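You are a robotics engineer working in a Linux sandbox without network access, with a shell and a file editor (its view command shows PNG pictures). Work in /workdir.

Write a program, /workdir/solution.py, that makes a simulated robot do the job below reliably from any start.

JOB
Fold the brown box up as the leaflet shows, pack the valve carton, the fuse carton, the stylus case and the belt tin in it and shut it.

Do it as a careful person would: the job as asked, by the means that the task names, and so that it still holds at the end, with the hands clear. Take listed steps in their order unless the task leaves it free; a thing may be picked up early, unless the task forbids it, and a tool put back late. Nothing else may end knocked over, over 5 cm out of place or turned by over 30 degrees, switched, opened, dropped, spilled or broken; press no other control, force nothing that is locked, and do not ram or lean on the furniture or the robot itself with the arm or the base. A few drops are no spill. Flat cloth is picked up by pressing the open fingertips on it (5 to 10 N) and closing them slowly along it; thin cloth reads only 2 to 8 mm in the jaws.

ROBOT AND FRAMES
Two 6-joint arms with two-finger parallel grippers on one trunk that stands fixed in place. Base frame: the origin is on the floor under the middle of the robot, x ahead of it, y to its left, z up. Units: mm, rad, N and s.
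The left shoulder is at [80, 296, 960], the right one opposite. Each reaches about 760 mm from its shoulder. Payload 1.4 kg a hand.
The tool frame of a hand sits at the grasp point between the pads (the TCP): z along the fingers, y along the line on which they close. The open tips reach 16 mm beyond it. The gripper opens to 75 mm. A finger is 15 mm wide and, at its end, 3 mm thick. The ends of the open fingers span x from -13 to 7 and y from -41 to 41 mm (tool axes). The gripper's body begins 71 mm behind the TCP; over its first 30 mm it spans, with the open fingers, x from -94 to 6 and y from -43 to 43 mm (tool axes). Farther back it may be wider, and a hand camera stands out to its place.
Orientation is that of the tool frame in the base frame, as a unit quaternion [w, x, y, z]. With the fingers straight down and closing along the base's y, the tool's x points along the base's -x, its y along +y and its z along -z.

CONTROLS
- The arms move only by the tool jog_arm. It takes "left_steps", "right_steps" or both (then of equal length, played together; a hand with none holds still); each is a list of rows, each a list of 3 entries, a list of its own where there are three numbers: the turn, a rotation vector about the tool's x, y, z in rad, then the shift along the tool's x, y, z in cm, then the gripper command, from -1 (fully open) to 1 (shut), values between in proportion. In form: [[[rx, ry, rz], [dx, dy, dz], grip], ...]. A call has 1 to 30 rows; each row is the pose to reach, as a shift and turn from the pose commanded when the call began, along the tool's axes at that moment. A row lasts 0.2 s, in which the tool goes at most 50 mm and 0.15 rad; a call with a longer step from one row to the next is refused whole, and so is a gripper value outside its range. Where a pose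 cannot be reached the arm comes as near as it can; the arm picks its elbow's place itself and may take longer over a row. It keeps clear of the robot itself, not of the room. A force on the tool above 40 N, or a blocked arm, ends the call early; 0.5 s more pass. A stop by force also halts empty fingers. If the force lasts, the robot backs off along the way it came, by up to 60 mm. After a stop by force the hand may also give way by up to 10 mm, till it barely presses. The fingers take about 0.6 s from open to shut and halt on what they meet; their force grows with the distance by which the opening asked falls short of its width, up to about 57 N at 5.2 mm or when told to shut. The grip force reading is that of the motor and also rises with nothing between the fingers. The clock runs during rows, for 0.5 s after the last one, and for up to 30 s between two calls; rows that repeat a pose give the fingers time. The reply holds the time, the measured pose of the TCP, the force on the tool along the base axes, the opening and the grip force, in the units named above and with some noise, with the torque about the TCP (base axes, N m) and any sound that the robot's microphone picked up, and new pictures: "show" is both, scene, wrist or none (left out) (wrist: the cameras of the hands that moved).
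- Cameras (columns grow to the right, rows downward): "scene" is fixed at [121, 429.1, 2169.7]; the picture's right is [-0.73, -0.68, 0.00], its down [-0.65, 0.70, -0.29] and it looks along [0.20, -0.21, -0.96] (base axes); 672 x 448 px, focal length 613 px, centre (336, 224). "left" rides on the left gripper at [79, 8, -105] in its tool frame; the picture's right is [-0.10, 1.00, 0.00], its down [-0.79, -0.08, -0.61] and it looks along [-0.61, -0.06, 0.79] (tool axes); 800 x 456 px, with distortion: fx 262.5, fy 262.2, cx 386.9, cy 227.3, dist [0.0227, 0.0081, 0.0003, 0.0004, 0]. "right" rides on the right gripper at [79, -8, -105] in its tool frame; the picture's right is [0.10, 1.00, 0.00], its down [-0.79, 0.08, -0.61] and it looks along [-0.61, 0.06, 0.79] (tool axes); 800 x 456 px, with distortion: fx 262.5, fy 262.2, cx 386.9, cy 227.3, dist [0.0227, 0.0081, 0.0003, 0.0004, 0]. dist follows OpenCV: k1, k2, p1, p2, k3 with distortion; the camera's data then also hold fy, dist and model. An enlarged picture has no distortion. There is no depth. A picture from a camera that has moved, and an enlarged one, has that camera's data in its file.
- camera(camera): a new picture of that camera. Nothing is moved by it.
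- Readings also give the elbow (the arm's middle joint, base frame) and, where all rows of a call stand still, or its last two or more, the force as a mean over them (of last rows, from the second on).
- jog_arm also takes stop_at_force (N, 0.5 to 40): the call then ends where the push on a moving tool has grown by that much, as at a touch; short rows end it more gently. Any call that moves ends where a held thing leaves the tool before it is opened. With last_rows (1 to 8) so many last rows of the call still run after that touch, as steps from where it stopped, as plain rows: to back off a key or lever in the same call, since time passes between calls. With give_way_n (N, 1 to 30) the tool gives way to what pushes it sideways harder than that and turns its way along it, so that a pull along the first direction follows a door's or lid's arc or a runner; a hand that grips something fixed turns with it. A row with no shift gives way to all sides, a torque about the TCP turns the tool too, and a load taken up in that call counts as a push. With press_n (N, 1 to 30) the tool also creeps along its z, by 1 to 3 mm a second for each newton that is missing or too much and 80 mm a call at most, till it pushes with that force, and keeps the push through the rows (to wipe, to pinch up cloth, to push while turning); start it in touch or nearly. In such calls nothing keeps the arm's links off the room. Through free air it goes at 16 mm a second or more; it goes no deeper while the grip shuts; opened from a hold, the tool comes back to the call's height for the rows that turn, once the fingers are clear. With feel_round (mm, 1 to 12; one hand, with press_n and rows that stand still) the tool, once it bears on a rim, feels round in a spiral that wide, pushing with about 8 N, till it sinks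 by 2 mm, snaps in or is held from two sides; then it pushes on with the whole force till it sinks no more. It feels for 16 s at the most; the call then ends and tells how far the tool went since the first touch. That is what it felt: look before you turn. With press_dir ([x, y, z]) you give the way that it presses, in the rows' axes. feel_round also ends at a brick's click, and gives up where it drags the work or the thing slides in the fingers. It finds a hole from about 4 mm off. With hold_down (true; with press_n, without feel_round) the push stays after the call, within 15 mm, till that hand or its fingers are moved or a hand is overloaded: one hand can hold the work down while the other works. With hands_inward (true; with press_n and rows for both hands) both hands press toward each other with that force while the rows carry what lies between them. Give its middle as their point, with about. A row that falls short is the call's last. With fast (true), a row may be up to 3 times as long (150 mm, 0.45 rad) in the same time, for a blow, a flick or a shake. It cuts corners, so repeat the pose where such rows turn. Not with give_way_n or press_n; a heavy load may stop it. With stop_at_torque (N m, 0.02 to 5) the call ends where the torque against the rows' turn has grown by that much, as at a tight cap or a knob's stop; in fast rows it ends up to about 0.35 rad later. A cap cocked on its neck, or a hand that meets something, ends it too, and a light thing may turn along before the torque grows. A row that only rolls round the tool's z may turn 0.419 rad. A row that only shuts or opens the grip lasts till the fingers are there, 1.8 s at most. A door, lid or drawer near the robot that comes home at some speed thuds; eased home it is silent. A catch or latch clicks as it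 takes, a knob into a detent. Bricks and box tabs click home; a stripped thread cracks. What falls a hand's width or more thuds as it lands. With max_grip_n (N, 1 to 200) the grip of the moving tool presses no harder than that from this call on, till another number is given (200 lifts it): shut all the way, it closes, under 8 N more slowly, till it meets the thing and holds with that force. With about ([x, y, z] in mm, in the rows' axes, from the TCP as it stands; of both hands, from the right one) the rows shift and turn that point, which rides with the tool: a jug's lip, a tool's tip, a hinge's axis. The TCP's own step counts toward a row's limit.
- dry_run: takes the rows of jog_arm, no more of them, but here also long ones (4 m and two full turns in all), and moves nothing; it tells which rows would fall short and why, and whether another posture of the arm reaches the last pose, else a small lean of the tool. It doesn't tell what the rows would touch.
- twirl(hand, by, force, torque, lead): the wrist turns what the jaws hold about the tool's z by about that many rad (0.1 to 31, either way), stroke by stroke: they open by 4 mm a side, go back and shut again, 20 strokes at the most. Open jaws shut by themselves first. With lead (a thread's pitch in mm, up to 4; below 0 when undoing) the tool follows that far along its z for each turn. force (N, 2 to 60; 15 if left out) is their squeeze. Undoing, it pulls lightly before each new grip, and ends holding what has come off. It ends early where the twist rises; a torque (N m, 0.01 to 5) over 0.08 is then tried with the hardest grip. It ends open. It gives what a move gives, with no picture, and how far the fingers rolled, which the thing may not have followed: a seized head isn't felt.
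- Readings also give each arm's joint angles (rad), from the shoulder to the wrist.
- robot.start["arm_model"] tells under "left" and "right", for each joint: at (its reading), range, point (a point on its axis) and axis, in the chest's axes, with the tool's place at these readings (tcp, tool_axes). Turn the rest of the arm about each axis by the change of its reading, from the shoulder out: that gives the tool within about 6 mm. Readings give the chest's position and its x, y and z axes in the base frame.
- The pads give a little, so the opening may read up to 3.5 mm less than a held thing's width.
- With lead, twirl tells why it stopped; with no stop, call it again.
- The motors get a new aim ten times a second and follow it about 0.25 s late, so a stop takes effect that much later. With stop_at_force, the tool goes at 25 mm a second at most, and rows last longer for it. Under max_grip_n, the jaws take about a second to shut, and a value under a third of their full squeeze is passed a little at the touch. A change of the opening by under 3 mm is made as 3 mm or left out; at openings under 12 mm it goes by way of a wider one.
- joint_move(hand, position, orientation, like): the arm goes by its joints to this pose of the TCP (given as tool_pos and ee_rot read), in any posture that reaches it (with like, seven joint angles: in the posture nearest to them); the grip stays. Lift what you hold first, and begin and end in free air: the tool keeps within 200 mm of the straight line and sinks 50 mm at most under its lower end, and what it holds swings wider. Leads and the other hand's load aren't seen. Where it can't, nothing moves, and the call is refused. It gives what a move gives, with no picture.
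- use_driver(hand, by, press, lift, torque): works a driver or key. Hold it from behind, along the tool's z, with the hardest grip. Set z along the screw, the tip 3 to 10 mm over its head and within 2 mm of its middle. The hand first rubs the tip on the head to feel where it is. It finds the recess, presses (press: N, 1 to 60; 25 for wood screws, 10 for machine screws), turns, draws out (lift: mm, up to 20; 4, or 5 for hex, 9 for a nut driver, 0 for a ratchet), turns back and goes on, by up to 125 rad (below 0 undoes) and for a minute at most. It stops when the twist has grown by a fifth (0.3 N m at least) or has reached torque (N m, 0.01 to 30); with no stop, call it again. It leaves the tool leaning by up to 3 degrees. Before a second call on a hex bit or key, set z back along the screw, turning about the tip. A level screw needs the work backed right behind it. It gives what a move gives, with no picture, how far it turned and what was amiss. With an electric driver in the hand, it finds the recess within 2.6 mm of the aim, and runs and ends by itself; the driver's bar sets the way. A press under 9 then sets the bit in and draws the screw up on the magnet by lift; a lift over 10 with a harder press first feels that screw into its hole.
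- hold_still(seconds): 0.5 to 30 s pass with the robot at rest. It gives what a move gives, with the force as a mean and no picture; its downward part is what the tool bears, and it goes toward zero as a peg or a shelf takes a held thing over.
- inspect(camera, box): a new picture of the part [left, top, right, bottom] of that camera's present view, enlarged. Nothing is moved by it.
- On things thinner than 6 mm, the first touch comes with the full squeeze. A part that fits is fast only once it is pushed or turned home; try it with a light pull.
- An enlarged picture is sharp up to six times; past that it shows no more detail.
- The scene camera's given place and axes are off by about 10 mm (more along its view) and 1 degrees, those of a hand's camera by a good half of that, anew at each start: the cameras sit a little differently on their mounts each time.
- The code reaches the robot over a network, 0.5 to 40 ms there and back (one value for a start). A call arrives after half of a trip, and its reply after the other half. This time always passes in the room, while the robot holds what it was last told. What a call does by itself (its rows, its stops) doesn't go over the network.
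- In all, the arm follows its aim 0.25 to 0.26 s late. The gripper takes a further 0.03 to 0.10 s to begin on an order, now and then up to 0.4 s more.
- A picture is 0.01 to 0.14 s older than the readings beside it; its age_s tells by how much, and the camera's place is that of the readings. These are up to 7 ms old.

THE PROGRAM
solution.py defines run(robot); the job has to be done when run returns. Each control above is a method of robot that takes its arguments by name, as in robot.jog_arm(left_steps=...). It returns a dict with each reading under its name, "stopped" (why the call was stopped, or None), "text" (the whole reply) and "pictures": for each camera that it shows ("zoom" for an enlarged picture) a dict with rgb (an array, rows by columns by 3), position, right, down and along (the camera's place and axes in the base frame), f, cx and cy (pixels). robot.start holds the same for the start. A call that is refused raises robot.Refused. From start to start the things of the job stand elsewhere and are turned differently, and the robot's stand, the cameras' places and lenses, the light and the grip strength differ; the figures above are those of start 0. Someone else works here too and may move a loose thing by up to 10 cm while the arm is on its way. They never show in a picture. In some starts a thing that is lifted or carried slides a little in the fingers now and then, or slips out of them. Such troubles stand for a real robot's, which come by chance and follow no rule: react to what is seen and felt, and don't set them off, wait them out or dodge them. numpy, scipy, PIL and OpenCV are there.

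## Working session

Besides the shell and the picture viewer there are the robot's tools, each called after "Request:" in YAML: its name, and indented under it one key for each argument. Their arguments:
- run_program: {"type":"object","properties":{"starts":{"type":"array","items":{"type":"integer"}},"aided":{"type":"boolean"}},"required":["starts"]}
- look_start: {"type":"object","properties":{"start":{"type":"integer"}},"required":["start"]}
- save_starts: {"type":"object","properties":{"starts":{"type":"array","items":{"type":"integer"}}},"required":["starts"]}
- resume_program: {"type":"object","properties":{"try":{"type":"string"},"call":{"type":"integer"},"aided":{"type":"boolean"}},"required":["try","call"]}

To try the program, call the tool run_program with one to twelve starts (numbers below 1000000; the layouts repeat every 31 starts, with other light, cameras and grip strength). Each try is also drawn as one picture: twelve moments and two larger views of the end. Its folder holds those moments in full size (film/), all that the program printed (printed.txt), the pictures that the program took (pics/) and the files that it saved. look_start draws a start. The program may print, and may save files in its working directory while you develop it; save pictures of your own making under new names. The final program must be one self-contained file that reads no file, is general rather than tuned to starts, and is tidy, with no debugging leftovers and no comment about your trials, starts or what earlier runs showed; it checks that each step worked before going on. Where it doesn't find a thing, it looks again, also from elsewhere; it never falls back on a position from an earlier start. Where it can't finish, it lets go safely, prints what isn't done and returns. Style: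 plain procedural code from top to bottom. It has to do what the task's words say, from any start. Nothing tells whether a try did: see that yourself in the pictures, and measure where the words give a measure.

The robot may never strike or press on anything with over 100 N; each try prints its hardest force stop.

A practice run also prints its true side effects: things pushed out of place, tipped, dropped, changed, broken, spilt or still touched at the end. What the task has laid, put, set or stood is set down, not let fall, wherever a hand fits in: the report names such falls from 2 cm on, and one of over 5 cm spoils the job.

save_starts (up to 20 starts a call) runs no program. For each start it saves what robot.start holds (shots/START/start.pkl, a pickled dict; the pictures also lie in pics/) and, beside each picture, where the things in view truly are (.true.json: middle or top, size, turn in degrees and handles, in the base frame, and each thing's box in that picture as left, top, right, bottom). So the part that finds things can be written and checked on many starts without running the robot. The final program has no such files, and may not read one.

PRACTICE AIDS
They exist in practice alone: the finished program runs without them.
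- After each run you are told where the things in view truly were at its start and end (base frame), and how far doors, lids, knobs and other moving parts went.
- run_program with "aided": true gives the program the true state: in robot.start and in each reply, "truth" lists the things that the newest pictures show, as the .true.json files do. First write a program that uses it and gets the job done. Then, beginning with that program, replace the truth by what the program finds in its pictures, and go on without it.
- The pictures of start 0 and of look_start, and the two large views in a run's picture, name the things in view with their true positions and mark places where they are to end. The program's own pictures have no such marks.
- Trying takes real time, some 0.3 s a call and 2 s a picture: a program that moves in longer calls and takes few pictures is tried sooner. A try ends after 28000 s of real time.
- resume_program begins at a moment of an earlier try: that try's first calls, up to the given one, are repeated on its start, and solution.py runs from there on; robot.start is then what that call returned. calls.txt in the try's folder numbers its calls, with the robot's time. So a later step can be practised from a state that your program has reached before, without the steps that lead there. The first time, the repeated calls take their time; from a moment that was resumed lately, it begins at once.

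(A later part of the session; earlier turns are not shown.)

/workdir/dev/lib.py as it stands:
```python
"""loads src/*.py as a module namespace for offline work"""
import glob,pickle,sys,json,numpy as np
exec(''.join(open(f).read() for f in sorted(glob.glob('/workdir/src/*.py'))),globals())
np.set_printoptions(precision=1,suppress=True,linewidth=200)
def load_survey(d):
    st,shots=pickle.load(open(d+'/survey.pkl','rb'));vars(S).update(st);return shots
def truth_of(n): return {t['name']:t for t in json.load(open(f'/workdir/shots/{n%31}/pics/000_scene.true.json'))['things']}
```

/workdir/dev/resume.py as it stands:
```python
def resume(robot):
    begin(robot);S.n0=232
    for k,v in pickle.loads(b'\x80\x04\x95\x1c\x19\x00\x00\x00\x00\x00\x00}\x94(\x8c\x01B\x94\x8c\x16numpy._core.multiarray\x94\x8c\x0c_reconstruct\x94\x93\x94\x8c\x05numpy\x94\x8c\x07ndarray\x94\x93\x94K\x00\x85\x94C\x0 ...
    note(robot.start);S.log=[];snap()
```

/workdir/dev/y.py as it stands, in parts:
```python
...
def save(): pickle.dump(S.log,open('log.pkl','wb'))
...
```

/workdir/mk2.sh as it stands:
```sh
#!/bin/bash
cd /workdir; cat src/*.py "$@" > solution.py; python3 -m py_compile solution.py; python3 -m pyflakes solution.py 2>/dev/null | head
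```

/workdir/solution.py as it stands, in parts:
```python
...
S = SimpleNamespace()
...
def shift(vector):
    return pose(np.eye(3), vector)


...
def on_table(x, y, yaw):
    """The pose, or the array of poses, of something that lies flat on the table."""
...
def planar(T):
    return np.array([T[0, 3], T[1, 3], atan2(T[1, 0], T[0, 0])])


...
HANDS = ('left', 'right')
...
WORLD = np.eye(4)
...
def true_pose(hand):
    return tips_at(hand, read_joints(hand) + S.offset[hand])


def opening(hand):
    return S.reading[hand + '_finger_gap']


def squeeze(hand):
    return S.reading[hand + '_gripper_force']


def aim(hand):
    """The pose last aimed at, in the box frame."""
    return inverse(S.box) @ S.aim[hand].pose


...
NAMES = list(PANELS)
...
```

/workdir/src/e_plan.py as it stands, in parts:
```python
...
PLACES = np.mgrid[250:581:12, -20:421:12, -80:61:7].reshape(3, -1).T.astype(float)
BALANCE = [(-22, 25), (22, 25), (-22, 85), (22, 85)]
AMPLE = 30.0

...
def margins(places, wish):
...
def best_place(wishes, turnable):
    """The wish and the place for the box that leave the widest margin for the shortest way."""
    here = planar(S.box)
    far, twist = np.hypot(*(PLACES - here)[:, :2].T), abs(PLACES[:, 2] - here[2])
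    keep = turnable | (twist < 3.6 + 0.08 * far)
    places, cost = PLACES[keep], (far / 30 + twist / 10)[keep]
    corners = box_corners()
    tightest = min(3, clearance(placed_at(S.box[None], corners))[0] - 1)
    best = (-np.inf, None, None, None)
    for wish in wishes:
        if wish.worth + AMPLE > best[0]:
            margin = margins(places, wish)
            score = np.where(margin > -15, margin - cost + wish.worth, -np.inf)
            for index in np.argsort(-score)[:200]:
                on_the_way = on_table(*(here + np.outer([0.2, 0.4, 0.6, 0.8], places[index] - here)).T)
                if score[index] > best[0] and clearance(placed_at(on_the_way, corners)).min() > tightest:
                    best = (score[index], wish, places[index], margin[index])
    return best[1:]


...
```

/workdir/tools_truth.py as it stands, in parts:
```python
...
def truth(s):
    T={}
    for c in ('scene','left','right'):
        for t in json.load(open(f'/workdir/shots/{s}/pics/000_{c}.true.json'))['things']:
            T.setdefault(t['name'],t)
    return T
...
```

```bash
    return turn(Y, angle - 90, PANELS['left side'].crease) @ slanted(hand_pose([-96.5, y, 23], camera_side), slant)


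def take_hold(hand, T, gap, least, most, what):
    travel(hand, backed_out(T, 42), gap)
    move(hand, [way(T, stride=12), way(T)])
    clamp(hand, least, most, what)


def leave_hold(hand, gap, length=45):
    let_go(hand, gap)
    move(hand, [way(backed_out(aim(hand), length), stride=15)])


def move_box(place):
    """Takes the box to a place or toward it: by its left side, or by pressing on its floor while it is flat."""
    park('right')
    if S.angles['left side'] > 55:
        grips = [side_grip(S.angles['left side'], 0, side, slant) for side in (90, 270) for slant in (0, 20, -15)]
    else:
        grips = [hand_pose([0, 30, 2.8], 180, lean, 180) @ turn(Z, roll) for lean in (0, 15, 30) for roll in (0, 90)]
    options = [reachable_share('left', place, [way(T, 36), way(backed_out(T, 45), 36)]) for T in grips]
    best = max(range(len(grips)), key=lambda k: (options[k][0], min(options[k][1], AMPLE) - k))
    T, share = grips[best], options[best][0]
    if share == 0:
        raise Setback('the box is out of reach')
    if S.angles['left side'] > 55:
        take_hold('left', T, 32, 1, 5, 'left side')
        slide_to('left', place, way(T), share)
        leave_hold('left', 30)
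    else:
        travel('left', raised(T, 25), OPEN)
        move('left', [way(raised(T, 6), stride=10), way(T, rows=2), way(T, force=-12 * Z, rows=4)])
        slide_to('left', place, way(T, force=-12 * Z), share)
        move('left', [way(T, rows=4), way(raised(T, 30))])


def arrange(wishes, focus=(0, 20), held=None):
    """Gets the box to a place where one of the wishes can be met, and gives that wish; held is a waypoint that holds it."""
    enough = 14
    for _ in range(4):
        here = [margins(planar(S.box)[None], wish)[0] for wish in wishes]
        chosen = max(range(len(wishes)), key=lambda k: here[k] + wishes[k].worth * (here[k] > 4) - 99 * (here[k] <= 4))
        if here[chosen] + wishes[chosen].worth >= enough:
            return wishes[chosen]
        wish, place, margin = best_place(wishes, held is not None or S.angles['left side'] > 55)
        if wish is None or margin + wish.worth < here[chosen] + wishes[chosen].worth + 5:
            break
        enough = min(8, margin / 2) + wish.worth
        if held:
            slide_to('left', place, held, reachable_share('left', place, [held])[0])
        else:
            move_box(place)
            look(focus=focus)
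    if here[chosen] < -6:
        raise Setback('there is no room for the next step')
    return wishes[chosen]


EOF
cat > src/f_fold.py <<'EOF'
# ---------------------------------------------------------------- sides, wings and the lid's flap

# For each flap: a point on its crease, its length, the angle to fold it to, how often, and the least rest wanted.
FLAPS = {'left side': ((-96.5, 0), 48, 138, 3, 71), 'right side': ((96.5, 0), 48, 138, 3, 71),
         'left lid wing': ((-92.2, 193), 41, 128, 1, 55), 'right lid wing': ((92.2, 193), 41, 128, 1, 55),
         'lid flap': ((-10, 246), 39.6, 110, 1, 44)}
RAISED = 22


def flap(name, side):
    """A flap as the left hand works on it, with its camera to one side or the other along the crease."""
    crease, length, top, times, rest = FLAPS[name]
    out = PANELS[name].out
    return SimpleNamespace(name=name, crease=np.r_[crease, 0], length=length, top=top, times=times, rest=rest, out=out,
                           outward=heading(out), camera_side=out + 90 * side, side=side)


def on_base(f, depth):
    """A point of the panel that carries the flap, that far from the crease."""
    return (f.crease - depth * f.outward)[:2]


def near_flap(f):
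    return 0.5 * f.crease[:2] + [0, 0.25 * f.crease[1]]


def pinned(f, depth, lean, gap, press=0, push=0, height=2.8, asked=None, share=1.0, **pace):
    """The inner fingertip on the base, depth from the crease, and the hand leaning over the base."""
    middle = f.crease + f.outward * (gap / 2 * cos(lean) - depth) + Z * (height + gap / 2 * sin(lean))
    return way(hand_pose(middle, f.camera_side, lean, f.out + 180), gap if asked is None else asked,
               -press * Z - push * f.outward, [0, -f.side * gap / 2 * share, 0], **pace)


def pinned_to(f, depth, out, height, press, **options):
    """As pinned, with the outer fingertip that far out from the crease and that high."""
    return pinned(f, depth, atan2(height - 2.8, out + depth), min(OPEN, np.hypot(out + depth, height - 2.8)), press, **options)


def land(f, depth, lean, press, share):
    move('left', [pinned(f, depth, lean, OPEN, height=8, stride=12), pinned(f, depth, lean, OPEN, height=6, rows=2),
                  pinned(f, depth, lean, OPEN, 0, height=2, rows=2), pinned(f, depth, lean, OPEN, 3, 0, 2, share=share, rows=2),
                  pinned(f, depth, lean, OPEN, press, share=share, rows=4)])


def gap_at_edge(f, depth, angle, lean):
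    """The opening at a lean, when the flap's edge, met at angle, stays on the same spot of the outer finger."""
    spot = (depth + f.length * cos(angle)) * sin(2.5) + f.length * sin(angle) * cos(2.5)
    now = lean + np.degrees(np.arcsin(min(1, (spot + depth * sin(lean)) / f.length)))
    return depth * cos(lean) + f.length * cos(now - lean), now


def pry(f, depth, angle, tilt, press):
    """With the base pinned, the outer finger catches the flap's edge and the hand tilts; gives the likely rest."""
    closed = dict(press=press, push=3, asked=0)
    gap = gap_at_edge(f, depth, angle, -2.5)[0]
    move('left', [pinned(f, depth, -2.5, gap, share=0.5, rows=rows, **closed) for rows in (1, 4)], grip=12)
    move('left', [pinned(f, depth, lean, gap_at_edge(f, depth, angle, lean)[0], **closed) for lean, in ramp(6, (-2.5, tilt))], grip=12)
    move('left', [pinned(f, depth, tilt - 5, OPEN, 10, rows=2), pinned(f, depth, -2.5, OPEN, 6, share=0.5, rows=4)])
    return 0.57 * (gap_at_edge(f, depth, angle, tilt)[1] - 9)


def by_faces(f, angle, radius):
    """The flap, standing at angle, between the fingers, whose tips are radius from the crease."""
    tips = f.crease + HALF_CARD * Z + radius * (Z * sin(angle) + f.outward * cos(angle))
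    return hand_pose(tips, f.camera_side, angle - 90, f.out + 180)


def scoop(f, angle, lean):
    """The waypoints that take the outer finger under the raised edge and shut the jaws, and the radius of the grip."""
    depth = min(18, (f.length * sin(angle) - 1.5) / cos(lean))
    up, across = f.outward * sin(lean) + Z * cos(lean), Z * sin(lean) - f.outward * cos(lean)

    def at(now, gap, off=ZERO):
        edge = f.crease + f.length * (f.outward * cos(now) + Z * sin(now))
        return hand_pose(edge - depth * up + across * gap / 2 + off, f.camera_side, lean, f.out)

    def needed(now):
        return (depth * cos(now + lean) + 2.8) / sin(now + lean)

    path = [way(at(angle, 60, 14 * f.outward + 35 * Z), 60), way(at(angle, 60, 14 * f.outward + 8 * Z), 60, stride=12),
            way(at(angle, 60, 10 * f.outward), 60, rows=2), way(at(angle, needed(angle) + 8), needed(angle) + 8, rows=6)]
    path += [way(at(now, needed(now)), needed(now) - 3 if needed(now) > 11 else 0) for now in np.linspace(angle, 90 - lean, 7)]
    return path + [way(by_faces(f, 90 - lean, f.length - depth), 0)], f.length - depth


def raise_flap(name):
    """Pries a flat flap up until it stays high enough for a finger to get under it."""
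    if S.angles[name] >= RAISED:
        return True
    depth = min(27, OPEN - FLAPS[name][1] - 7)
    wishes = [plan([pinned(f, depth, -2.5, OPEN), pinned(f, depth, 34, 45), pinned(f, depth, -2.5, OPEN, height=30)]
                   + scoop(f, 24, 15)[0][1::5], rests=[on_base(f, depth - 8), on_base(f, 60)], flap=f)
              for f in (flap(name, 1), flap(name, -1))]
    f = arrange(wishes, near_flap(wishes[0].flap)).flap
    park('right')
    travel('left', pinned(f, depth, -2.5, OPEN, height=30).pose, OPEN)
    angle = max(0, S.angles[name])
    for tilt in (18, 32) if angle < 8 else (35,):
        land(f, depth, -2.5, 19, 0.4)
        angle = pry(f, depth, angle, tilt, 19)
    move('left', [pinned(f, depth, -2.5, OPEN, height=4, rows=3), pinned(f, depth, -2.5, OPEN, height=45)])
    S.angles[name] = min(angle, 25)
    look(focus=near_flap(f), doubtful={name: (0, 60)})
    return S.angles[name] >= RAISED


def fold_flap(name):
    """Takes a raised flap by its faces and bends it well past upright, so that it stays up."""
    if S.angles[name] >= FLAPS[name][4]:
        return True
    if not raise_flap(name):
        return False
    angle = S.angles[name]
    wishes = [plan(scoop(f, angle, min(lean, 88 - angle))[0][::2], rests=[on_base(f, 50)], worth=worth, flap=f, lean=min(lean, 88 - angle))
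              for lean, worth in ((20, 0), (14, -8)) for f in (flap(name, 1), flap(name, -1))]
    chosen = arrange(wishes, near_flap(wishes[0].flap))
    f, (path, radius) = chosen.flap, scoop(chosen.flap, S.angles[name], chosen.lean)
    park('right')
    travel('left', path[0].pose, 60)
    move('left', path[1:])
    clamp('left', 1, 5, name)
    loose = 82 if f.times > 1 else 72
    move('left', [way(by_faces(f, loose, radius), rows=2)])
    S.angles[name] = loose
    arrange([plan([way(by_faces(f, now, reach), 30) for now, reach in ((f.top, radius), (110, radius), (loose, radius + 35))],
                  rests=[on_base(f, 110)])], held=way(by_faces(f, loose, radius), 0))
    for _ in range(f.times):
        move('left', [way(by_faces(f, now, radius)) for now in [*np.arange(loose + 3, f.top, 6.5), f.top, f.top]])
        move('left', [way(by_faces(f, now, radius)) for now in [*np.arange(f.top, loose, -6.5), loose]])
    leave_hold('left', 30, 35)
    S.angles[name] = f.rest + 6
    look(focus=near_flap(f), doubtful={name: (15, 100)})
    return S.angles[name] >= f.rest


def flattening(f, angle, depth=46, press=19):
    """The waypoints along which the outer finger lays a wing flat on the lid, and those that let it up again."""
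    down = []
    for now, lean in [(angle, 6)] + ramp(8, (angle, 120), (6, 31)):
        gap = depth * cos(lean) + f.length * cos(now - lean) if now - lean < 90 else depth * sin(now) / sin(now - lean)
        down.append(pinned(f, depth, lean, min(gap, OPEN), press, 4))
    down += [pinned_to(f, depth, 25 * cos(now) + 1.4 * sin(now), 1.4 + 25 * sin(now) - 1.4 * cos(now), press, push=4) for now in (130, 140, 150)]
    down += [pinned_to(f, depth + 3, -26, 9, press, share=0), pinned_to(f, depth + 10, -27, 6, press, share=-0.5),
             pinned_to(f, depth + 10, -27, 4, press + 2, share=-1, rows=3)]
    up = [pinned_to(f, depth + 5, -26, 9, press, share=0)]
    up += [pinned_to(f, depth, out, height, 0.8 * press) for out, height in ((-22, 13), (-14, 21), (-4, 24), (8, 22))]
    return down, up + [pinned(f, depth, 8, 72, 0.6 * press, rows=3)]


def flatten_wing(name):
    """Creases a wing flat onto the lid; it then stands square by itself and goes into the box with the lid."""
    if S.angles[name] >= 89:
        return True
    if not fold_flap(name):
        return False
    wishes = [plan([pinned(f, 46, 6, OPEN, height=48)] + flattening(f, 65)[0][::4], rests=[on_base(f, 5), on_base(f, 70)], flap=f)
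              for f in (flap(name, 1), flap(name, -1))]
    f = arrange(wishes, near_flap(wishes[0].flap)).flap
    angle = S.angles[name]
    first = min(46, 63 - f.length * cos(angle))
    park('right')
    travel('left', pinned(f, first, 6, OPEN, height=48).pose, OPEN)
    move('left', [pinned(f, first, 6, OPEN, height=9, stride=12), pinned(f, 46, 6, OPEN, height=8, rows=3)])
    for _ in range(2):
        land(f, 46, 6, 19, 1)
        for path in flattening(f, angle):
            move('left', path)
        angle = max(angle, 85)
    move('left', [pinned(f, 46, 8, 72, rows=2), pinned(f, 46, 8, 72, height=55, stride=15)])
    S.angles[name] = 92
    look(focus=near_flap(f), doubtful={name: (50, 115)})
    return S.angles[name] >= 89


# ---------------------------------------------------------------- the ears

EARS = {'left front ear': (-1, -1), 'right front ear': (1, -1), 'right back ear': (1, 1), 'left back ear': (-1, 1)}
EAR_TOP, EAR_REST = 140, 68


def ear_grip(name, angle):
    """An ear, turned inward by angle, between the fingers, which come down along its side."""
    x_sign, y_sign = EARS[name]
    up, inward = np.array([x_sign * cos(84), 0, sin(84)]), np.array([-x_sign * sin(84), 0, cos(84)])
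    along = y_sign * Y * cos(angle) + inward * sin(angle)
    tips = np.array([96.5 * x_sign, 65.8 * y_sign, HALF_CARD]) + 23 * up + (32 if x_sign < 0 else 42) * along
    return pose(np.c_[x_sign * along, np.cross(-up, x_sign * along), -up], tips)


def fold_ear(name):
    first = float(np.clip(S.angles[name], 0, 80))
    take_hold('left', ear_grip(name, first), 36, 1, 5, name)
    for start in (first, 80, 80):
        move('left', [way(ear_grip(name, angle)) for angle in [*np.arange(start + 6, EAR_TOP, 6), EAR_TOP, EAR_TOP]])
        move('left', [way(ear_grip(name, angle)) for angle in np.arange(EAR_TOP, 79, -6)])
    leave_hold('left', 30)
    S.angles[name] = 77


def fold_ears():
    """The right hand holds the blank down by its front end while the left one turns each ear inward."""
    open_ears = [name for name in EARS if S.angles[name] < EAR_REST]
    if not open_ears:
        return True
    paths = [way(backed_out(ear_grip(name, angle), back), 36) for name in open_ears for angle, back in ((0, 42), (0, 0), (70, 0), (EAR_TOP, 0))]
    holds = [(hand_pose([0, -158, 3.5], 180, lean, -80), worth) for lean, worth in ((45, 0), (38, -10))]
    T = arrange([plan(paths, [way(T, 0), way(raised(T, 30), 0)], [(0, -158)], worth, hold=T) for T, worth in holds]).hold
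    travel('left', eased('left', S.box @ hand_pose([-60, 70, 110], 180)), frame=WORLD)
    travel('right', raised(T, 30), 0)
    move('right', [way(raised(T, 8), stride=15), way(T, rows=3), way(T, force=-3 * Z, rows=2), way(T, force=-15 * Z, rows=3)])
    for name in open_ears:
        fold_ear(name)
    move('right', [way(T, rows=3), way(raised(T, 70))])
    look(doubtful={name: (0, 100) for name in open_ears})
    return all(S.angles[name] >= EAR_REST for name in EARS)


# ---------------------------------------------------------------- the front wall

def along_strip(angle):
    return np.array([0, -cos(angle), sin(angle)])


def off_strip(angle):
    return np.array([0, sin(angle), cos(angle)])


def straddle(middle, lean, slant):
    """The jaws along the box's y and the camera to the left; the hand leans backward by lean, and to the left by slant."""
    return slanted(hand_pose(middle, 180, lean, 90), slant)


def fingertip(tip, finger, lean, gap, slant, force=ZERO, **pace):
    """A waypoint for one fingertip of the right hand: finger is 1 for the rear one and -1 for the front one."""
    T = straddle(np.asarray(tip, float), lean, slant)
    return way(shift(-finger * gap / 2 * T[:3, 1]) @ T, gap, force, [0, finger * gap / 2, 0], **pace)


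def follow(steps, force, most):
    """Takes the right hand through (waypoint, direction) steps, pushing harder until its fingertip keeps up."""
    for point, direction in steps:
        for _ in range(4):
            move('right', [way(point.pose, point.gap, force * direction, point.at, rows=2)])
            push = S.box[:3, :3] @ direction
            behind = (moved(S.aim['right'].pose, point.at) - moved(true_pose('right'), point.at)) @ push
            levers = jacobian('right', S.joints['right'], point.at) @ push
            force = float(np.clip(force + 0.7 * behind / (levers @ (levers / STIFFNESS)), 0, most))
            if behind < 5 or force >= most:
                break
    return force


def holding_side(angle=92, press=0, rows=1):
    """The left hand on the left side, leaning back out of the right hand's way."""
    return way(side_grip(angle, 30, 90, 26), None, [0, -press / 6, -press], rows=rows)


def under_front_wall(angle, slant, force=0):
    tip = [5, -69, HALF_CARD] + 35 * along_strip(angle) - HALF_CARD * off_strip(angle)
    return fingertip(tip, -1, -46, OPEN, slant, force * off_strip(angle))


def raise_front_wall():
    """The left hand lifts the blank's front end, and a finger of the right hand goes under it and pushes it upright."""
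    if S.angles['front wall'] >= 28:
        return True

    def entry(slant):
        return [fingertip([5, y, z], -1, -50, OPEN, slant, stride=9) for y, z in ((-192, 45), (-190, 18), (-172, 16), (-125, 6), (-103, 6))]

    tilted = turn(X, -5, 285 * Y) @ holding_side(68).pose
    slant = arrange([plan([holding_side(), way(backed_out(holding_side(78).pose, 42), 36), way(tilted)],
                          entry(slant) + [under_front_wall(90, slant)], [(-70, 0), (0, -69), (0, 170)], worth, slant=slant)
                     for slant, worth in ((10, 0), (20, -8))], (0, -20)).slant
    take_hold('left', holding_side(S.angles['left side'] + 2).pose, 36, 1, 5, 'left side')
    path = entry(slant)
    travel('right', path[0].pose, OPEN)
    play([way(tilted, rows=5), way(tilted, rows=2)], [way(path[1].pose, at=path[1].at, rows=5)])
    move('right', path[2:])
    play([holding_side(rows=5), holding_side(press=18, rows=4)], [way(path[-1].pose, force=5 * Z, at=path[-1].at, rows=7)])
    follow([(under_front_wall(angle, slant), off_strip(angle)) for angle in range(20, 91, 10)], 6, 14)
    move('right', [under_front_wall(angle, slant, force) for angle, force in ramp(5, (90, 45), (7, 0))]
         + [fingertip([5, y, z], -1, -48, OPEN, slant, stride=12) for y, z in ((-125, 17), (-185, 28), (-215, 60))])
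    move('left', [holding_side(80, rows=4)])
    leave_hold('left', 30)
    S.angles['front wall'] = 38
    look(focus=(0, -30), doubtful={'front wall': (0, 70)})
    return S.angles['front wall'] >= 28


def on_inner_wall(front, top, inner, reach):
    """The point of the inner wall's outer face that lies reach from its crease."""
    total = front + top + inner
    return ([5, -69, HALF_CARD] + 48 * along_strip(front) + 7 * along_strip(front + top) + reach * along_strip(total)
            - HALF_CARD * off_strip(total))


def rolling(first, slant):
    """The steps in which the rear finger stands the front wall up, bends its top over, and takes the inner wall down."""
    def step(tip, lean, gap, push):
        return fingertip(tip, 1, lean, gap, slant), off_strip(push)

    up = [step(on_inner_wall(front, bend, bend, reach), lean, gap, front + 2 * bend)
          for front, bend, lean, gap, reach in ramp(6, (first, 90), (0, 6), (-50, -40), (10, 50), (22, 28))]
    over = [step(on_inner_wall(90, top, 12, 28), lean, 50, 102 + top) for top, lean in ramp(9, (0, 90), (-40, -15))]
    over += [step(on_inner_wall(90, 95, inner, 28), -15, 50, 185 + inner / 2) for inner in (15, 25, 35)]
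    over += [step(on_inner_wall(90, 95, 35, 28), lean, gap, 200) for lean, gap in ramp(2, (-15, -5), (50, 37))]
    return up, over, [step([5, -34, height], -5, 37, 180) for height in (24, 18, 12, 6, 3)]


def front_wall_is_rolled():
    return S.angles['front wall'] > 80 and S.angles['wall top'] + S.angles['inner wall'] > 165


def roll_front_wall():
    """Rolls the front wall's strip over the ears and squeezes the inner wall against them."""
    if front_wall_is_rolled():
        return True
    if not raise_front_wall():
        return False
    first = S.angles['front wall'] - 5

    def entry(slant):
        touch = on_inner_wall(first, S.angles['wall top'], S.angles['inner wall'], 22)
        return [fingertip(touch + off, 1, -50, 10, slant, stride=10) for off in ([0, -48, 25], [0, -40, -2], [0, -2, -2])]

    def squeezed(gap, slant, height=4):
        return straddle([5, gap / 2 - 70.4, height], -3, slant)

    slant = arrange([plan([holding_side(), way(backed_out(holding_side(78).pose, 42), 36)],
                          entry(slant) + [point for steps in rolling(first, slant) for point, _ in steps[::-4]] + [way(squeezed(25, slant, 60), 25)],
                          [(-70, 0), (0, -69)], worth, slant=slant) for slant, worth in ((10, 0), (20, -8))], (0, -20)).slant
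    take_hold('left', holding_side(S.angles['left side'] + 2).pose, 36, 1, 5, 'left side')
    move('left', [holding_side(rows=3), holding_side(press=18, rows=4)])
    path = entry(slant)
    travel('right', path[0].pose, 10)
    move('right', path[1:])
    up, over, down = rolling(first, slant)
    follow(up, 1, 8)
    follow(down, follow(over, 4, 14), 16)
    S.heard = ''
    move('right', [way(squeezed(gap, slant), 0) for gap in (37, 30, 20, 10, 10, 10, 10)])
    thickness = opening('right')
    move('right', [way(squeezed(10, slant, 10), 25, rows=3), way(squeezed(10, slant, 10), rows=2), way(squeezed(10, slant, 80), stride=15)])
    move('left', [holding_side(rows=2), holding_side(88, rows=2)])
    leave_hold('left', 30)
    if thickness < 11:
        S.angles.update({'front wall': 90, 'wall top': 80, 'inner wall': 100, 'left side': 90, 'right side': 89,
                         'left front ear': 90, 'right front ear': 90})
    look(focus=(0, -20), doubtful={'front wall': (20, 95)} | ({} if thickness < 11 else {'wall top': (0, 100), 'inner wall': (0, 110)}))
    return front_wall_is_rolled()


def on_wall_top(x, slant, lean=-10):
    return straddle([x, -64.5, 51], lean, slant)


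def press_wall_top(places):
    slant = arrange([plan(right=[way(raised(on_wall_top(x, slant), up), 0) for x in places for up in (0, 25)],
                          rests=[(x, -69) for x in places], worth=worth, slant=slant) for slant, worth in ((10, 0), (25, -5))]).slant
    park('left')
    travel('right', raised(on_wall_top(places[0], slant), 22), 0)
    for x in places:
        T = on_wall_top(x, slant)
        move('right', [way(raised(T, 12), stride=15), way(T, rows=3), way(T, force=-23 * Z, rows=8), way(T, force=-23 * Z, rows=2),
                       way(T, rows=4), way(raised(T, 20), rows=2)])


def lock_tabs():
    """Presses the front wall's top down until both tabs have clicked into the floor."""
    for places in ([5], [-45, 45]):
        if S.heard.count('click') < 2:
            press_wall_top(places)
    return S.heard.count('click') >= 2


# ---------------------------------------------------------------- the back wall

def raise_back_wall():
    """Tips the tray onto its back wall and down again, which creases the back wall so that it stays up."""
    if S.angles['back wall'] >= 22:
        return True

    def tipped(angle, slant, press=0):
        T = turn(X, -angle, PANELS['back wall'].crease) @ straddle([0, -65.5, 26], 0, slant)
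        return way(T, 0, -press * Z, moved(inverse(T), 112 * Y))

    slant = arrange([plan([tipped(angle, slant) for angle in (84, 0, 42)] + [way(backed_out(tipped(0, slant).pose, 42), 40)],
                          rests=[(-60, 69), (60, 69), (-60, 135), (60, 135)], worth=worth, slant=slant)
                     for slant, worth in ((20, 0), (8, -4), (30, -4))]).slant
    park('right')
    take_hold('left', tipped(0, slant).pose, 40, 6, 12, 'front wall')
    move('left', [tipped(angle, slant, min(12, angle)) for angle in [*range(4, 85, 4), 84]])
    move('left', [tipped(angle, slant, max(0, angle / 4 - 10)) for angle in [*range(84, -1, -6), 0, 0]])
    leave_hold('left', 30)
    S.angles.update({'back wall': 33, 'lid': 17})
    look(doubtful={'back wall': (0, 60), 'lid': (0, 40)})
    return S.angles['back wall'] >= 22


EOF
cat > src/z_run.py <<'EOF'
# ---------------------------------------------------------------- the job

def begin(robot):
    S.robot, S.reading, S.heard, S.adrift, S.carrying = robot, robot.start, '', set(), None
    S.errors = {hand: np.zeros(15) for hand in HANDS}
    S.first_joints = {hand: read_joints(hand) for hand in HANDS}
    S.command, S.joints, S.aim, S.lag = {}, {}, {}, {}
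    for hand in HANDS:
        take_over(hand, OPEN)
    S.angles, S.farthest = dict(FLAT), 520


def get_clear():
    """Lets go of whatever the hands hold or press on, and takes them out of the way."""
    for hand in ('right', 'left'):
        for length in (50, 25, 10):
            try:
                move(hand, [way(S.aim[hand].pose, min(OPEN, opening(hand) + 22), rows=4)], frame=WORLD)
                move(hand, [way(eased(hand, backed_out(S.aim[hand].pose, length)), stride=15)], frame=WORLD)
                park(hand)
                break
            except Setback as setback:
                print(f'While getting clear: {setback}')


def attempt(what, step, *arguments):
    """Tries a step until it reports that it is done; after a setback the hands get clear and the box is looked at anew."""
    shaken = False
    for _ in range(6):
        try:
            if shaken:
                look(doubtful={name: (0, 100) for name in arguments if name in PANELS})
            shaken = False
            if step(*arguments):
                return True
        except Setback as setback:
            print(f'While trying to {what}: {setback}')
            get_clear()
            shaken = step is not survey
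    return False


def run(robot):
    begin(robot)
    steps = [('find the box and measure the arms', survey),
             ('fold the left side up', fold_flap, 'left side'),
             ('fold the right side up', fold_flap, 'right side'),
             ('fold the ears in', fold_ears),
             ('raise the front wall', raise_front_wall),
             ('roll the front wall over the ears', roll_front_wall),
             ('lock the tabs', lock_tabs),
             ('fold the left wing', flatten_wing, 'left lid wing'),
             ('fold the right wing', flatten_wing, 'right lid wing'),
             ("fold the lid's flap", fold_flap, 'lid flap'),
             ('raise the back wall', raise_back_wall)]
    for index, (what, step, *arguments) in enumerate(steps):
        if not attempt(what, step, *arguments):
            get_clear()
            print('Not done: ' + '; '.join(what for what, *_ in steps[index:]) + '.')
            return
    for hand in HANDS:
        park(hand)


EOF
sed -i 's/^    map_table(table_picture(shots))/    map_table(table_picture(shots))\n    return True/' src/d_survey.py
cat > dev/t_plan.py <<'EOF'
"""runs all steps on an ideal kinematic robot over the rough maps: places, margins, reach errors"""
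exec(open('/workdir/dev/lib.py').read())
import time
L=pickle.load(open('/workdir/dev/layouts.pkl','rb'));verbose=len(sys.argv)==2;out=[];rowsn=[0,0]
def ask(control,**k):
    rowsn[0]+=1
    for h in HANDS:
        if h+'_steps' in k: rowsn[1]+=len(k[h+'_steps']);G[h]=(1-k[h+'_steps'][-1][2])*37.5
    S.heard+='click';return {'stopped':None}
G={h:75 for h in HANDS};opening=lambda h:G[h];squeeze=lambda h:50;read_joints=lambda h:S.joints[h]
def clamp(h,*a): set_jaws(h,0)
def look(hand='left',focus=(0,20),doubtful=None):
    park(OTHER[hand])
    for roll,extra in ((0,0),(65,20),(-65,20),(0,90)):
        T=viewpoint(hand,moved(S.box,[*focus,0]),roll,height=max(160,clear_height()+10)+extra)
        if T is not None:break
        out.append(f'[noview{roll}]')
    travel(hand,T,OPEN,frame=WORLD)
_arr=arrange
def arrange(w,*a,**k):
    b=S.box;c=_arr(w,*a,**k);m=margins(planar(S.box)[None],c)[0]
    if verbose: print('   ',sys._getframe(1).f_code.co_name,planar(S.box),f'{m:.0f}','moved' if b is not S.box else '',{k:v for k,v in vars(c).items() if k in('slant','lean','worth')},getattr(c,'flap',None) and (c.flap.name,c.flap.camera_side%360))
    out.append(f"{m:.0f}{'*' if b is not S.box else ''}{'v' if c.worth else ''}");return c
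def attempt(what,step,*a):
    if step is survey:return True
    out.append('|')
    try: ok=step(*a)
    except Setback as e: out.append(f'<{what}: {e}>');return False
    return ok
def begin(n):
    vars(S).update(L[n]);S.errors={h:np.zeros(15) for h in HANDS};S.angles=dict(FLAT);S.heard='';S.adrift=set();S.carrying=None
    S.aim={h:way(rest_pose(h),75) for h in HANDS};S.command={h:rest_pose(h) for h in HANDS};S.joints={h:joints_for(h,rest_pose(h))[0] for h in HANDS};S.lag={h:np.zeros(6) for h in HANDS}
get_clear=lambda:None
try: exec(open('/workdir/dev/t_plan_more.py').read())
except FileNotFoundError: pass
for n in map(int,sys.argv[1:] or range(31)):
    out.clear();rowsn[:]=0,0;t=time.time();run(n);print(n,' '.join(out).replace(' | ','|'),rowsn if verbose else '',f'{time.time()-t:.0f}s')
EOF
python3 dev/t_plan.py 2; python3 dev/t_plan.py 0
```

```text
    raise_flap [431.7 161.9   8. ] 23  {'worth': 0} ('left side', 90)
    fold_flap [431.7 161.9   8. ] 23  {'worth': 0, 'lean': 20} ('left side', 90)
    fold_flap [370. 256.  11.] 17 moved {'worth': 0} None
    raise_flap [370. 256.  11.] 29  {'worth': 0} ('right side', 90)
    fold_flap [370. 256.  11.] 29  {'worth': -8, 'lean': 14} ('right side', 90)
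    fold_flap [370. 256.  11.] 29  {'worth': 0} None
    fold_ears [394. 256.   4.] 30 moved {'worth': 0} None
    raise_front_wall [406. 256.   4.] 13 moved {'worth': 0, 'slant': 10} None
    roll_front_wall [394. 160.  -3.] 22 moved {'worth': 0, 'slant': 10} None
    raise_flap [394. 160.  -3.] 28  {'worth': 0} ('left lid wing', 270)
    fold_flap [394. 160.  -3.] 29  {'worth': -8, 'lean': 14} ('left lid wing', 270)
    fold_flap [394. 160.  -3.] 24  {'worth': 0} None
    flatten_wing [394. 160.  -3.] 30  {'worth': 0} ('left lid wing', 270)
    raise_flap [394. 160.  -3.] 16  {'worth': 0} ('right lid wing', 90)
    fold_flap [334. 160.  -3.] 30 moved {'worth': 0, 'lean': 20} ('right lid wing', 90)
    fold_flap [334. 160.  -3.] 30  {'worth': 0} None
    flatten_wing [334. 160.  -3.] 30  {'worth': 0} ('right lid wing', 90)
    raise_flap [334. 160.  -3.] 30  {'worth': 0} ('lid flap', 180)
    fold_flap [334. 160.  -3.] 30  {'worth': 0, 'lean': 20} ('lid flap', 180)
    fold_flap [334. 160.  -3.] 30  {'worth': 0} None
    raise_back_wall [370. 100.   4.] 30 moved {'worth': 0, 'slant': 20} None
2 | 23 23 17*|29 29v 29|30*|13*|22*|| 28 29v 24 30|16 30* 30 30|30 30 30|30* [282, 2523] 11s
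    raise_flap [466. 292.  32.] 30 moved {'worth': 0} ('left side', 90)
    fold_flap [466. 292.  32.] 30  {'worth': 0, 'lean': 20} ('left side', 90)
    fold_flap [382. 352. -10.] 16 moved {'worth': 0} None
    raise_flap [382. 352. -10.] 19  {'worth': 0} ('right side', 90)
    fold_flap [394. 376. -52.] 30 moved {'worth': 0, 'lean': 20} ('right side', 270)
    fold_flap [394. 376. -52.] 30  {'worth': 0} None
    fold_ears [406. 364.  -3.] 30 moved {'worth': 0} None
    raise_front_wall [430. 292.   4.] 5 moved {'worth': 0, 'slant': 10} None
    roll_front_wall [430. 172. -17.] 5 moved {'worth': -8, 'slant': 20} None
    raise_flap [394. 184. -17.] 30 moved {'worth': 0} ('left lid wing', 270)
    fold_flap [394. 184. -17.] 30  {'worth': 0, 'lean': 20} ('left lid wing', 270)
    fold_flap [418. 184.   4.] 19 moved {'worth': 0} None
    flatten_wing [430. 184. -10.] 30 moved {'worth': 0} ('left lid wing', 90)
    raise_flap [418. 184.  11.] 30 moved {'worth': 0} ('right lid wing', 90)
    fold_flap [418. 184.  11.] 26  {'worth': -8, 'lean': 14} ('right lid wing', 90)
    fold_flap [562. 196.  60.] 30 moved {'worth': 0} None
    flatten_wing [562. 196.  60.] 30  {'worth': 0} ('right lid wing', 90)
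    raise_flap [562. 196.  60.] 14  {'worth': 0} ('lid flap', 180)
    fold_flap [562. 196.  60.] 30  {'worth': 0, 'lean': 20} ('lid flap', 180)
    fold_flap [562. 196.  60.] 30  {'worth': 0} None
    raise_back_wall [550. 208.  32.] 30 moved {'worth': 0, 'slant': 20} None
0 | 30* 30 16*|19 30* 30|30*|5*|5*v|| 30* 30 19* 30*|30* 26v 30* 30|14 30 30|30* [310, 2792] 12s
```

```bash
cd /workdir; python3 - <<'EOF'
p='/workdir/src/e_plan.py';s=open(p).read()
s=s.replace("(far / 30 + twist / 10)[keep]","(far / 30 + twist / 10 + abs(PLACES[:, 2] + 10) / 8)[keep]").replace("AMPLE = 30.0","AMPLE = 26.0")
open(p,'w').write(s)
p='/workdir/dev/t_plan.py';s=open(p).read()
s=s.replace("S.heard+='click';return","S.heard+='click'*('press_wall_top' in [f.function for f in __import__('inspect').stack(0)[:6]]);return")
open(p,'w').write(s)
EOF
cat > dev/hooks.py <<'EOF'
# ======== development only
import pickle, time, traceback, sys, zlib, base64
np.set_printoptions(precision=0, suppress=True, linewidth=200)
D = SimpleNamespace(calls=0, truth={}, seen={}, t0=time.time(), step=-1, first=0, last=99, states={}, log=open('log.txt', 'w'), views=[], rows=0)
SHORT = dict(zip(NAMES[1:], 'FW WT IW BW LID FL LS LB LF LW RS RB RF RW'.split()))
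_ask, _run, _attempt, _look, _arrange, _calibrate, _table_picture, _match_box = ask, run, attempt, look, arrange, calibrate, table_picture, match_box
def log(*a): print(*a, file=D.log, flush=True)
def nums(v): return '[' + ' '.join(f'{x:.0f}' for x in v) + ']'
def ask(control, **k):
    D.calls += 1
    r = _ask(control, **k); s = ''
    for t in r.get('truth', []):
        D.truth[t['name']] = t; n = t['name'][10:]
        if n in SHORT and abs(t['now'] - D.seen.get(n, 0)) > 1.5: D.seen[n] = t['now']; s += f" {SHORT[n]}{t['now']:.0f}"
        if n not in SHORT and 'centre' in t and t['name'] != 'brown box inside':
            c = np.r_[t['centre'], t.get('yaw', 0), t.get('tilt', 0)]
            if abs(c - D.seen.get(t['name'], c if t['name'] != 'brown box' else 0)).max() > 1.5: s += f" {t['name'].split()[0]}{nums(c)}"; D.seen[t['name']] = c
            D.seen.setdefault(t['name'], c)
    names = [f for f in (sys._getframe(i).f_code.co_name for i in range(1, 8) if i < len(traceback.extract_stack())) if f not in ('send', 'play', 'move', 'attempt', 'run', '<module>', '<listcomp>')]
    R = getattr(S, 'box', WORLD)[:3, :3].T
    for h in HANDS:
        if h + '_steps' in k: s = f" {h[0].upper()} d{nums(R @ (true_pose(h) - S.aim[h].pose)[:3, 3])} F{nums(R @ r[h + '_contact_force'])} g{opening(h)}/{squeeze(h):.0f}" + s
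    if r.get('heard'): s += f" HEARD {r['heard']}"
    if r.get('stopped'): s += f" STOP {r['stopped'][:80]}"
    log(f"#{D.calls} {'<'.join(names[:2])}{s}")
    return r
def match_box(view, doubtful, *a):
    fit = _match_box(view, doubtful, *a)
    log(f'   fit match {fit.match:.2f} support {fit.support} doubt {fit.place_doubt:.1f}', {SHORT[n]: (round(fit.angles[n]), round(fit.doubt[n], 1)) for n in doubtful})
    D.views.append((D.calls, view.pose, S.box, dict(S.angles), doubtful, {h: (true_pose(h), opening(h)) for h in HANDS}, dict(D.truth)))
    return fit
def look(*a, **k):
    _look(*a, **k); b = D.truth.get('brown box'); s = ''
    if b:
        s = 'err ' + nums(planar(S.box) - planar(on_table(*b['centre'][:2], b['yaw']) @ shift([0, 1.9, 0])))
        s += ''.join(f" {SHORT[n]}{S.angles[n]:.0f}/{D.seen[n]:.0f}" for n in D.seen if n in SHORT and abs(S.angles[n] - D.seen[n]) > 3)
    log('   LOOK', nums(planar(S.box)), s)
def arrange(w, *a, **k):
    c = _arrange(w, *a, **k); log('   PLAN', nums(planar(S.box)), f'margin {margins(planar(S.box)[None], c)[0]:.0f} worth {c.worth}', getattr(getattr(c, 'flap', 0), 'camera_side', '')); return c
def state(): return zlib.compress(pickle.dumps(({k: v for k, v in vars(S).items() if k != 'robot' and k != 'reading'}, D.calls, D.seen, {k: v for k, v in S.reading.items() if k not in ('pictures', 'truth')})))
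def attempt(what, *a):
    D.step += 1
    if not D.first <= D.step <= D.last: return True
    D.states[D.step] = state(); log(f'== {D.step} {what}'); c = D.calls
    ok = _attempt(what, *a); D.states[D.step + 1] = state(); D.summary.append(f'{D.step}:{D.calls - c}' + ('' if ok else ' FAILED')); return ok
def calibrate(shots, tips):
    D.cost = _calibrate(shots, tips); return D.cost
def table_picture(shots):
    c = _table_picture(shots); log('   CAL', len(shots), f'cost {D.cost:.0f}', *[S.errors[h].round(1).tolist() for h in HANDS]); np.save('map.npy', c.astype('f2')); return c
def run(robot):
    D.summary = []
    try: _run(robot)
    except Exception: print(traceback.format_exc()[-900:])
    pickle.dump((D.states, D.views), open('states.pkl', 'wb'))
    print(' '.join(D.summary), f'real {time.time()-D.t0:.0f}s cpu {time.process_time():.0f}s')
EOF
cat > dev/mkres.py <<'EOF'
"""mkres.py RUN FIRST [LAST]: solution.py that goes on from the start of step FIRST of that run"""
import sys,pickle,zlib,base64,glob,os
run=glob.glob(f'/workdir/runs/{sys.argv[1]}*')[0];first=int(sys.argv[2]);last=int(sys.argv[3]) if len(sys.argv)>3 else 99
blob=pickle.load(open(run+'/states.pkl','rb'))[0][first]
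open('/workdir/dev/resume.py','w').write(f'''
def begin(robot):
    st, D.calls, D.seen, S.reading = pickle.loads(zlib.decompress(base64.b64decode({base64.b64encode(blob)!r})))
    vars(S).update(st); S.robot = robot; D.first, D.last = {first}, {last}
''')
os.system('/workdir/mk2.sh dev/hooks.py '+' '.join(sys.argv[4:])+' dev/resume.py');print('resume',os.path.basename(run),'call',pickle.loads(zlib.decompress(blob))[1])
EOF
./mk2.sh dev/hooks.py
```

```text
(no output)
```

Request:
run_program:
  starts: [2]
  aided: true

```text
start 2: the program ran to its end; ended at 532 s after 230 calls; force stops 0; side effects: none; picture: runs/072_start2/film.png
truly, at the start (base frame, mm): brown box middle [432.0, 160.0, 741.0], turned 8.0 degrees; valve carton middle [302.0, -117.0, 762.0], turned -84.0 degrees; brown box inside top [432.0, 162.0, 743.0], turned 8.0 degrees; fuse carton middle [371.0, -142.0, 762.0], turned -99.0 degrees; stylus case middle [442.0, -107.0, 760.0], turned -78.0 degrees; belt tin middle [516.0, -137.0, 759.0], turned -90.0 degrees; brown box left side middle [313.0, 143.0, 741.0], turned to 0.0 degrees (shut 90.0, open 0.0); brown box left front ear middle [327.0, 49.0, 741.0], turned to -0.0 degrees (shut 90.0, open 0.0); brown box left back ear middle [300.0, 235.0, 741.0], turned to 0.0 degrees (shut 90.0, open 0.0); brown box front wall middle [446.0, 68.0, 741.0], turned to -0.0 degrees (shut 90.0, open 0.0); brown box wall top middle [449.0, 40.0, 741.0], turned to -0.0 degrees (shut 90.0, open 0.0); brown box back wall middle [419.0, 252.0, 741.0], turned to -0.0 degrees (shut 90.0, open 0.0); brown box inner wall middle [453.0, 14.0, 741.0], turned to -0.0 degrees (shut 90.0, open 0.0); brown box left lid wing middle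 [298.0, 327.0, 741.0], turned to 0.0 degrees (shut 90.0, open 0.0); putty tin middle [520.0, -375.0, 757.0], turned -100.0 degrees; brown box lid middle [407.0, 339.0, 741.0], turned to -0.0 degrees (shut 90.0, open 0.0)
truly, at the end (base frame, mm): brown box middle [331.0, 351.0, 742.0], turned -10.0 degrees; valve carton middle [302.0, -117.0, 762.0], turned -84.0 degrees; brown box inside top [332.0, 353.0, 743.0], turned -10.0 degrees; fuse carton middle [371.0, -142.0, 762.0], turned -99.0 degrees; stylus case middle [442.0, -107.0, 760.0], turned -78.0 degrees; belt tin middle [516.0, -137.0, 759.0], turned -90.0 degrees; brown box left side middle [231.0, 369.0, 765.0], turned to 75.9 degrees (shut 90.0, open 0.0); brown box left back ear middle [246.0, 460.0, 765.0], turned to -1.0 degrees (shut 90.0, open 0.0); brown box left front ear middle [214.0, 275.0, 765.0], turned to -1.0 degrees (shut 90.0, open 0.0); brown box back wall middle [347.0, 443.0, 742.0], turned to 0.2 degrees (shut 90.0, open 0.0); brown box front wall middle [316.0, 259.0, 742.0], turned to 0.0 degrees (shut 90.0, open 0.0); brown box wall top middle [311.0, 232.0, 742.0], turned to -0.0 degrees (shut 90.0, open 0.0); brown box right side middle [432.0, 334.0, 765.0], turned to 77.2 degrees (shut 90.0, open 0.0); brown box inner wall middle [307.0, 206.0, 742.0], turned to -0.0 degrees (shut 90.0, open 0.0); brown box left lid wing middle [254.0, 551.0, 742.0], turned to 0.3 degrees (shut 90.0, open 0.0); brown box right back ear middle [448.0, 425.0, 765.0], turned to -1.1 degrees (shut 90.0, open 0.0)
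truly, parts that move: brown box left side turns from 90 (shut) to 0 (open) degrees: 0 at the start, 0 to 137.2 on the way, 75.9 at the end; brown box left front ear turns from 90 (shut) to 0 (open) degrees: -0 at the start, -2.9 to -0 on the way, -1 at the end; brown box left back ear turns from 90 (shut) to 0 (open) degrees: 0 at the start, -2.9 to 0.1 on the way, -1 at the end; brown box front wall turns from 90 (shut) to 0 (open) degrees: -0 at the start, -0 to 0.4 on the way, 0 at the end; brown box wall top turns from 90 (shut) to 0 (open) degrees: -0 at the start, -0 to -0 on the way, -0 at the end; brown box back wall turns from 90 (shut) to 0 (open) degrees: -0 at the start, -0.4 to 0.4 on the way, 0.2 at the end; brown box inner wall turns from 90 (shut) to 0 (open) degrees: -0 at the start, -0 to -0 on the way, -0 at the end; brown box left lid wing turns from 90 (shut) to 0 (open) degrees: 0 at the start, 0 to 0.3 on the way, 0.3 at the end
While trying to fold the left side up: the left hand did not get hold of the left side
While trying to fold the left side up: the left hand did not get hold of the left side
While trying to fold the left side up: the left hand did not get hold of the left side
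While trying to fold the right side up: the left hand did not get hold of the right side
While trying to fold the right side up: the left hand did not get hold of the right side
While trying to fold the ears in: the box is out of reach
While trying to fold the ears in: the box is out of reach
While trying to fold the ears in: the box is out of reach
While trying to fold the ears in: the box is out of reach
While trying to fold the ears in: the box is out of reach
While trying to fold the ears in: the box is out of reach
Not done: fold the ears in; raise the front wall; roll the front wall over the ears; lock the tabs; fold the left wing; fold the right wing; fold the lid's flap; raise the back wall.
0:37 1:80 2:61 3:46 FAILED real 759s cpu 77s
```

```bash
cd /workdir; sed -n '/== 1/,/== 3/p' runs/072_start2/log.txt | grep -v "travel<\|snapshot" | cut -c1-150 | head -70
```

```text
== 1 fold the left side up
   PLAN [435 161 8] margin 15 worth 0 90
#38 ask<travel L d[-2 2 -2] F[2 0 1] g75.1/0
#39 ask<land L d[-3 1 -2] F[1 -1 17] g75.1/0
#40 ask<pry L d[-2 2 -2] F[-4 0 17] g67.7/14
#41 ask<pry L d[1 2 -4] F[2 -1 14] g50.3/0 LS8
#42 ask<pry L d[-7 0 1] F[2 -2 6] g74.7/0
#43 ask<land L d[-3 -1 -2] F[0 -2 18] g74.7/0
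#44 ask<pry L d[-3 -0 -1] F[-5 -0 17] g68.5/10
#45 ask<pry L d[-3 1 -1] F[-6 1 16] g56.2/2 LS55
#46 ask<pry L d[-7 -0 1] F[0 -1 6] g74.7/0 brown[437 161 741 8 0] LS25
#47 ask<raise_flap L d[0 -2 2] F[-0 -0 -2] g75.1/0
#48 ask<travel L d[0 -0 0] F[3 -3 -0] g75.1/0
   fit match 0.92 support 165 doubt 0.4 {'LS': (27, np.float64(0.8))}
   LOOK [440 161 8] err [3 -2 0]
   PLAN [440 161 8] margin 17 worth 0 90
#50 ask<travel L d[-2 0 -1] F[-1 4 1] g59.9/0
#51 ask<fold_flap L d[2 -1 2] F[3 -3 -2] g3.0/11 brown[443 160 742 9 0] LS66
#52 ask<set_jaws L d[3 -0 2] F[-0 1 -0] g3.0/10
#53 ask<set_jaws L d[1 0 1] F[0 -1 -1] g12.9/0 brown[463 166 742 10 0] LS34
#54 ask<set_jaws L d[0 0 1] F[1 -1 0] g0.0/38
#55 ask<get_clear R d[-2 1 -1] F[0 -0 1] g75.1/0
#56 ask<get_clear R d[-0 1 2] F[1 -1 -1] g75.1/0
#57 ask<travel R d[-1 -0 -2] F[0 1 -0] g75.1/0
#58 ask<get_clear L d[0 1 1] F[-0 -1 -2] g21.8/0
#59 ask<get_clear L d[-1 -0 1] F[2 0 -1] g21.8/0
#60 ask<travel L d[1 0 1] F[1 0 -0] g74.7/0
#61 ask<travel L d[2 -3 -1] F[-5 3 -2] g74.7/0
   fit match 0.91 support 165 doubt 0.4 {'LS': (35, np.float64(0.6))}
   LOOK [466 166 10] err [3 -2 -0]
   PLAN [466 166 10] margin 23 worth 0 90
#63 ask<travel L d[-1 2 -1] F[1 1 1] g59.6/0
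#64 ask<fold_flap L d[2 0 2] F[-2 2 -1] g3.3/8 brown[469 163 743 10 1] LS66
#65 ask<set_jaws L d[2 0 2] F[0 -1 -1] g3.3/8
#66 ask<set_jaws L d[1 1 1] F[-0 -0 -0] g13.3/0 brown[487 169 742 10 0] LS36
#67 ask<set_jaws L d[-1 2 1] F[0 -1 -0] g0.0/36 brown[493 170 741 10 0] LS34
#68 ask<get_clear R d[-1 -0 -2] F[-1 0 -0] g75.1/0
#69 ask<get_clear R d[0 1 2] F[0 -1 -2] g75.1/0
#70 ask<travel R d[-2 0 -1] F[-0 1 -1] g75.1/0
#71 ask<get_clear L d[-1 1 1] F[-0 0 -1] g21.8/0
#72 ask<get_clear L d[0 -1 1] F[2 -3 -2] g21.8/0
#73 ask<travel L d[0 0 2] F[1 0 -1] g75.1/0
#74 ask<travel L d[1 -1 0] F[-2 1 -0] g75.1/0
   fit match 0.90 support 168 doubt 0.4 {'LS': (36, np.float64(0.6))}
   LOOK [495 170 10] err [3 -2 0]
   PLAN [495 170 10] margin 26 worth 0 90
#76 ask<travel L d[-0 1 -1] F[-1 0 1] g59.6/0
#77 ask<fold_flap L d[3 -2 3] F[4 -4 -3] g3.0/10 brown[498 167 743 10 1] LS67
#78 ask<set_jaws L d[3 -1 3] F[0 -1 -1] g3.0/10
#79 ask<set_jaws L d[1 -2 2] F[-0 -1 -0] g12.9/0 brown[516 171 742 11 0] LS38
#80 ask<set_jaws L d[0 -1 2] F[0 -0 -1] g0.0/38 brown[524 173 741 11 0] LS34
#81 ask<get_clear R d[-2 0 -1] F[-0 0 1] g75.1/0
#82 ask<get_clear R d[0 -0 2] F[1 -1 -1] g75.1/0
#83 ask<travel R d[-1 0 -2] F[-1 1 1] g75.1/0
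#84 ask<get_clear L d[-1 -0 1] F[-0 -1 -0] g21.8/0
#85 ask<get_clear L d[0 -1 0] F[1 1 -1] g21.8/0
#86 ask<travel L d[1 -0 1] F[-1 -0 -2] g74.7/0
#87 ask<travel L d[0 -2 1] F[-2 2 -1] g74.7/0
   fit match 0.23 support 34 doubt 1.5 {'LS': (94, np.float64(1.2))}
   fit match 0.84 support 160 doubt 0.4 {'LS': (36, np.float64(0.6))}
   LOOK [526 172 11] err [3 -3 -0]
#89 ask<travel L d[-3 -0 -2] F[-9 3 -0] g74.7/0
#90 ask<move_box L d[-2 -0 -3] F[3 -2 12] g74.4/0
#91 ask<slide_to L d[18 -4 -1] F[-2 0 10] g74.4/0 brown[513 174 741 11 0]
#92 ask<move_box L d[-1 1 -0] F[4 -2 -1] g74.7/0
#93 ask<travel L d[-1 1 -0] F[2 -1 -0] g74.7/0
   fit match 0.86 support 177 doubt 0.3 {}
   LOOK [515 172 11] err [2 -4 -0]
#95 ask<travel L d[-1 0 -1] F[0 0 -0] g74.7/0
#96 ask<move_box L d[-1 1 -2] F[6 -3 11] g74.7/0
```

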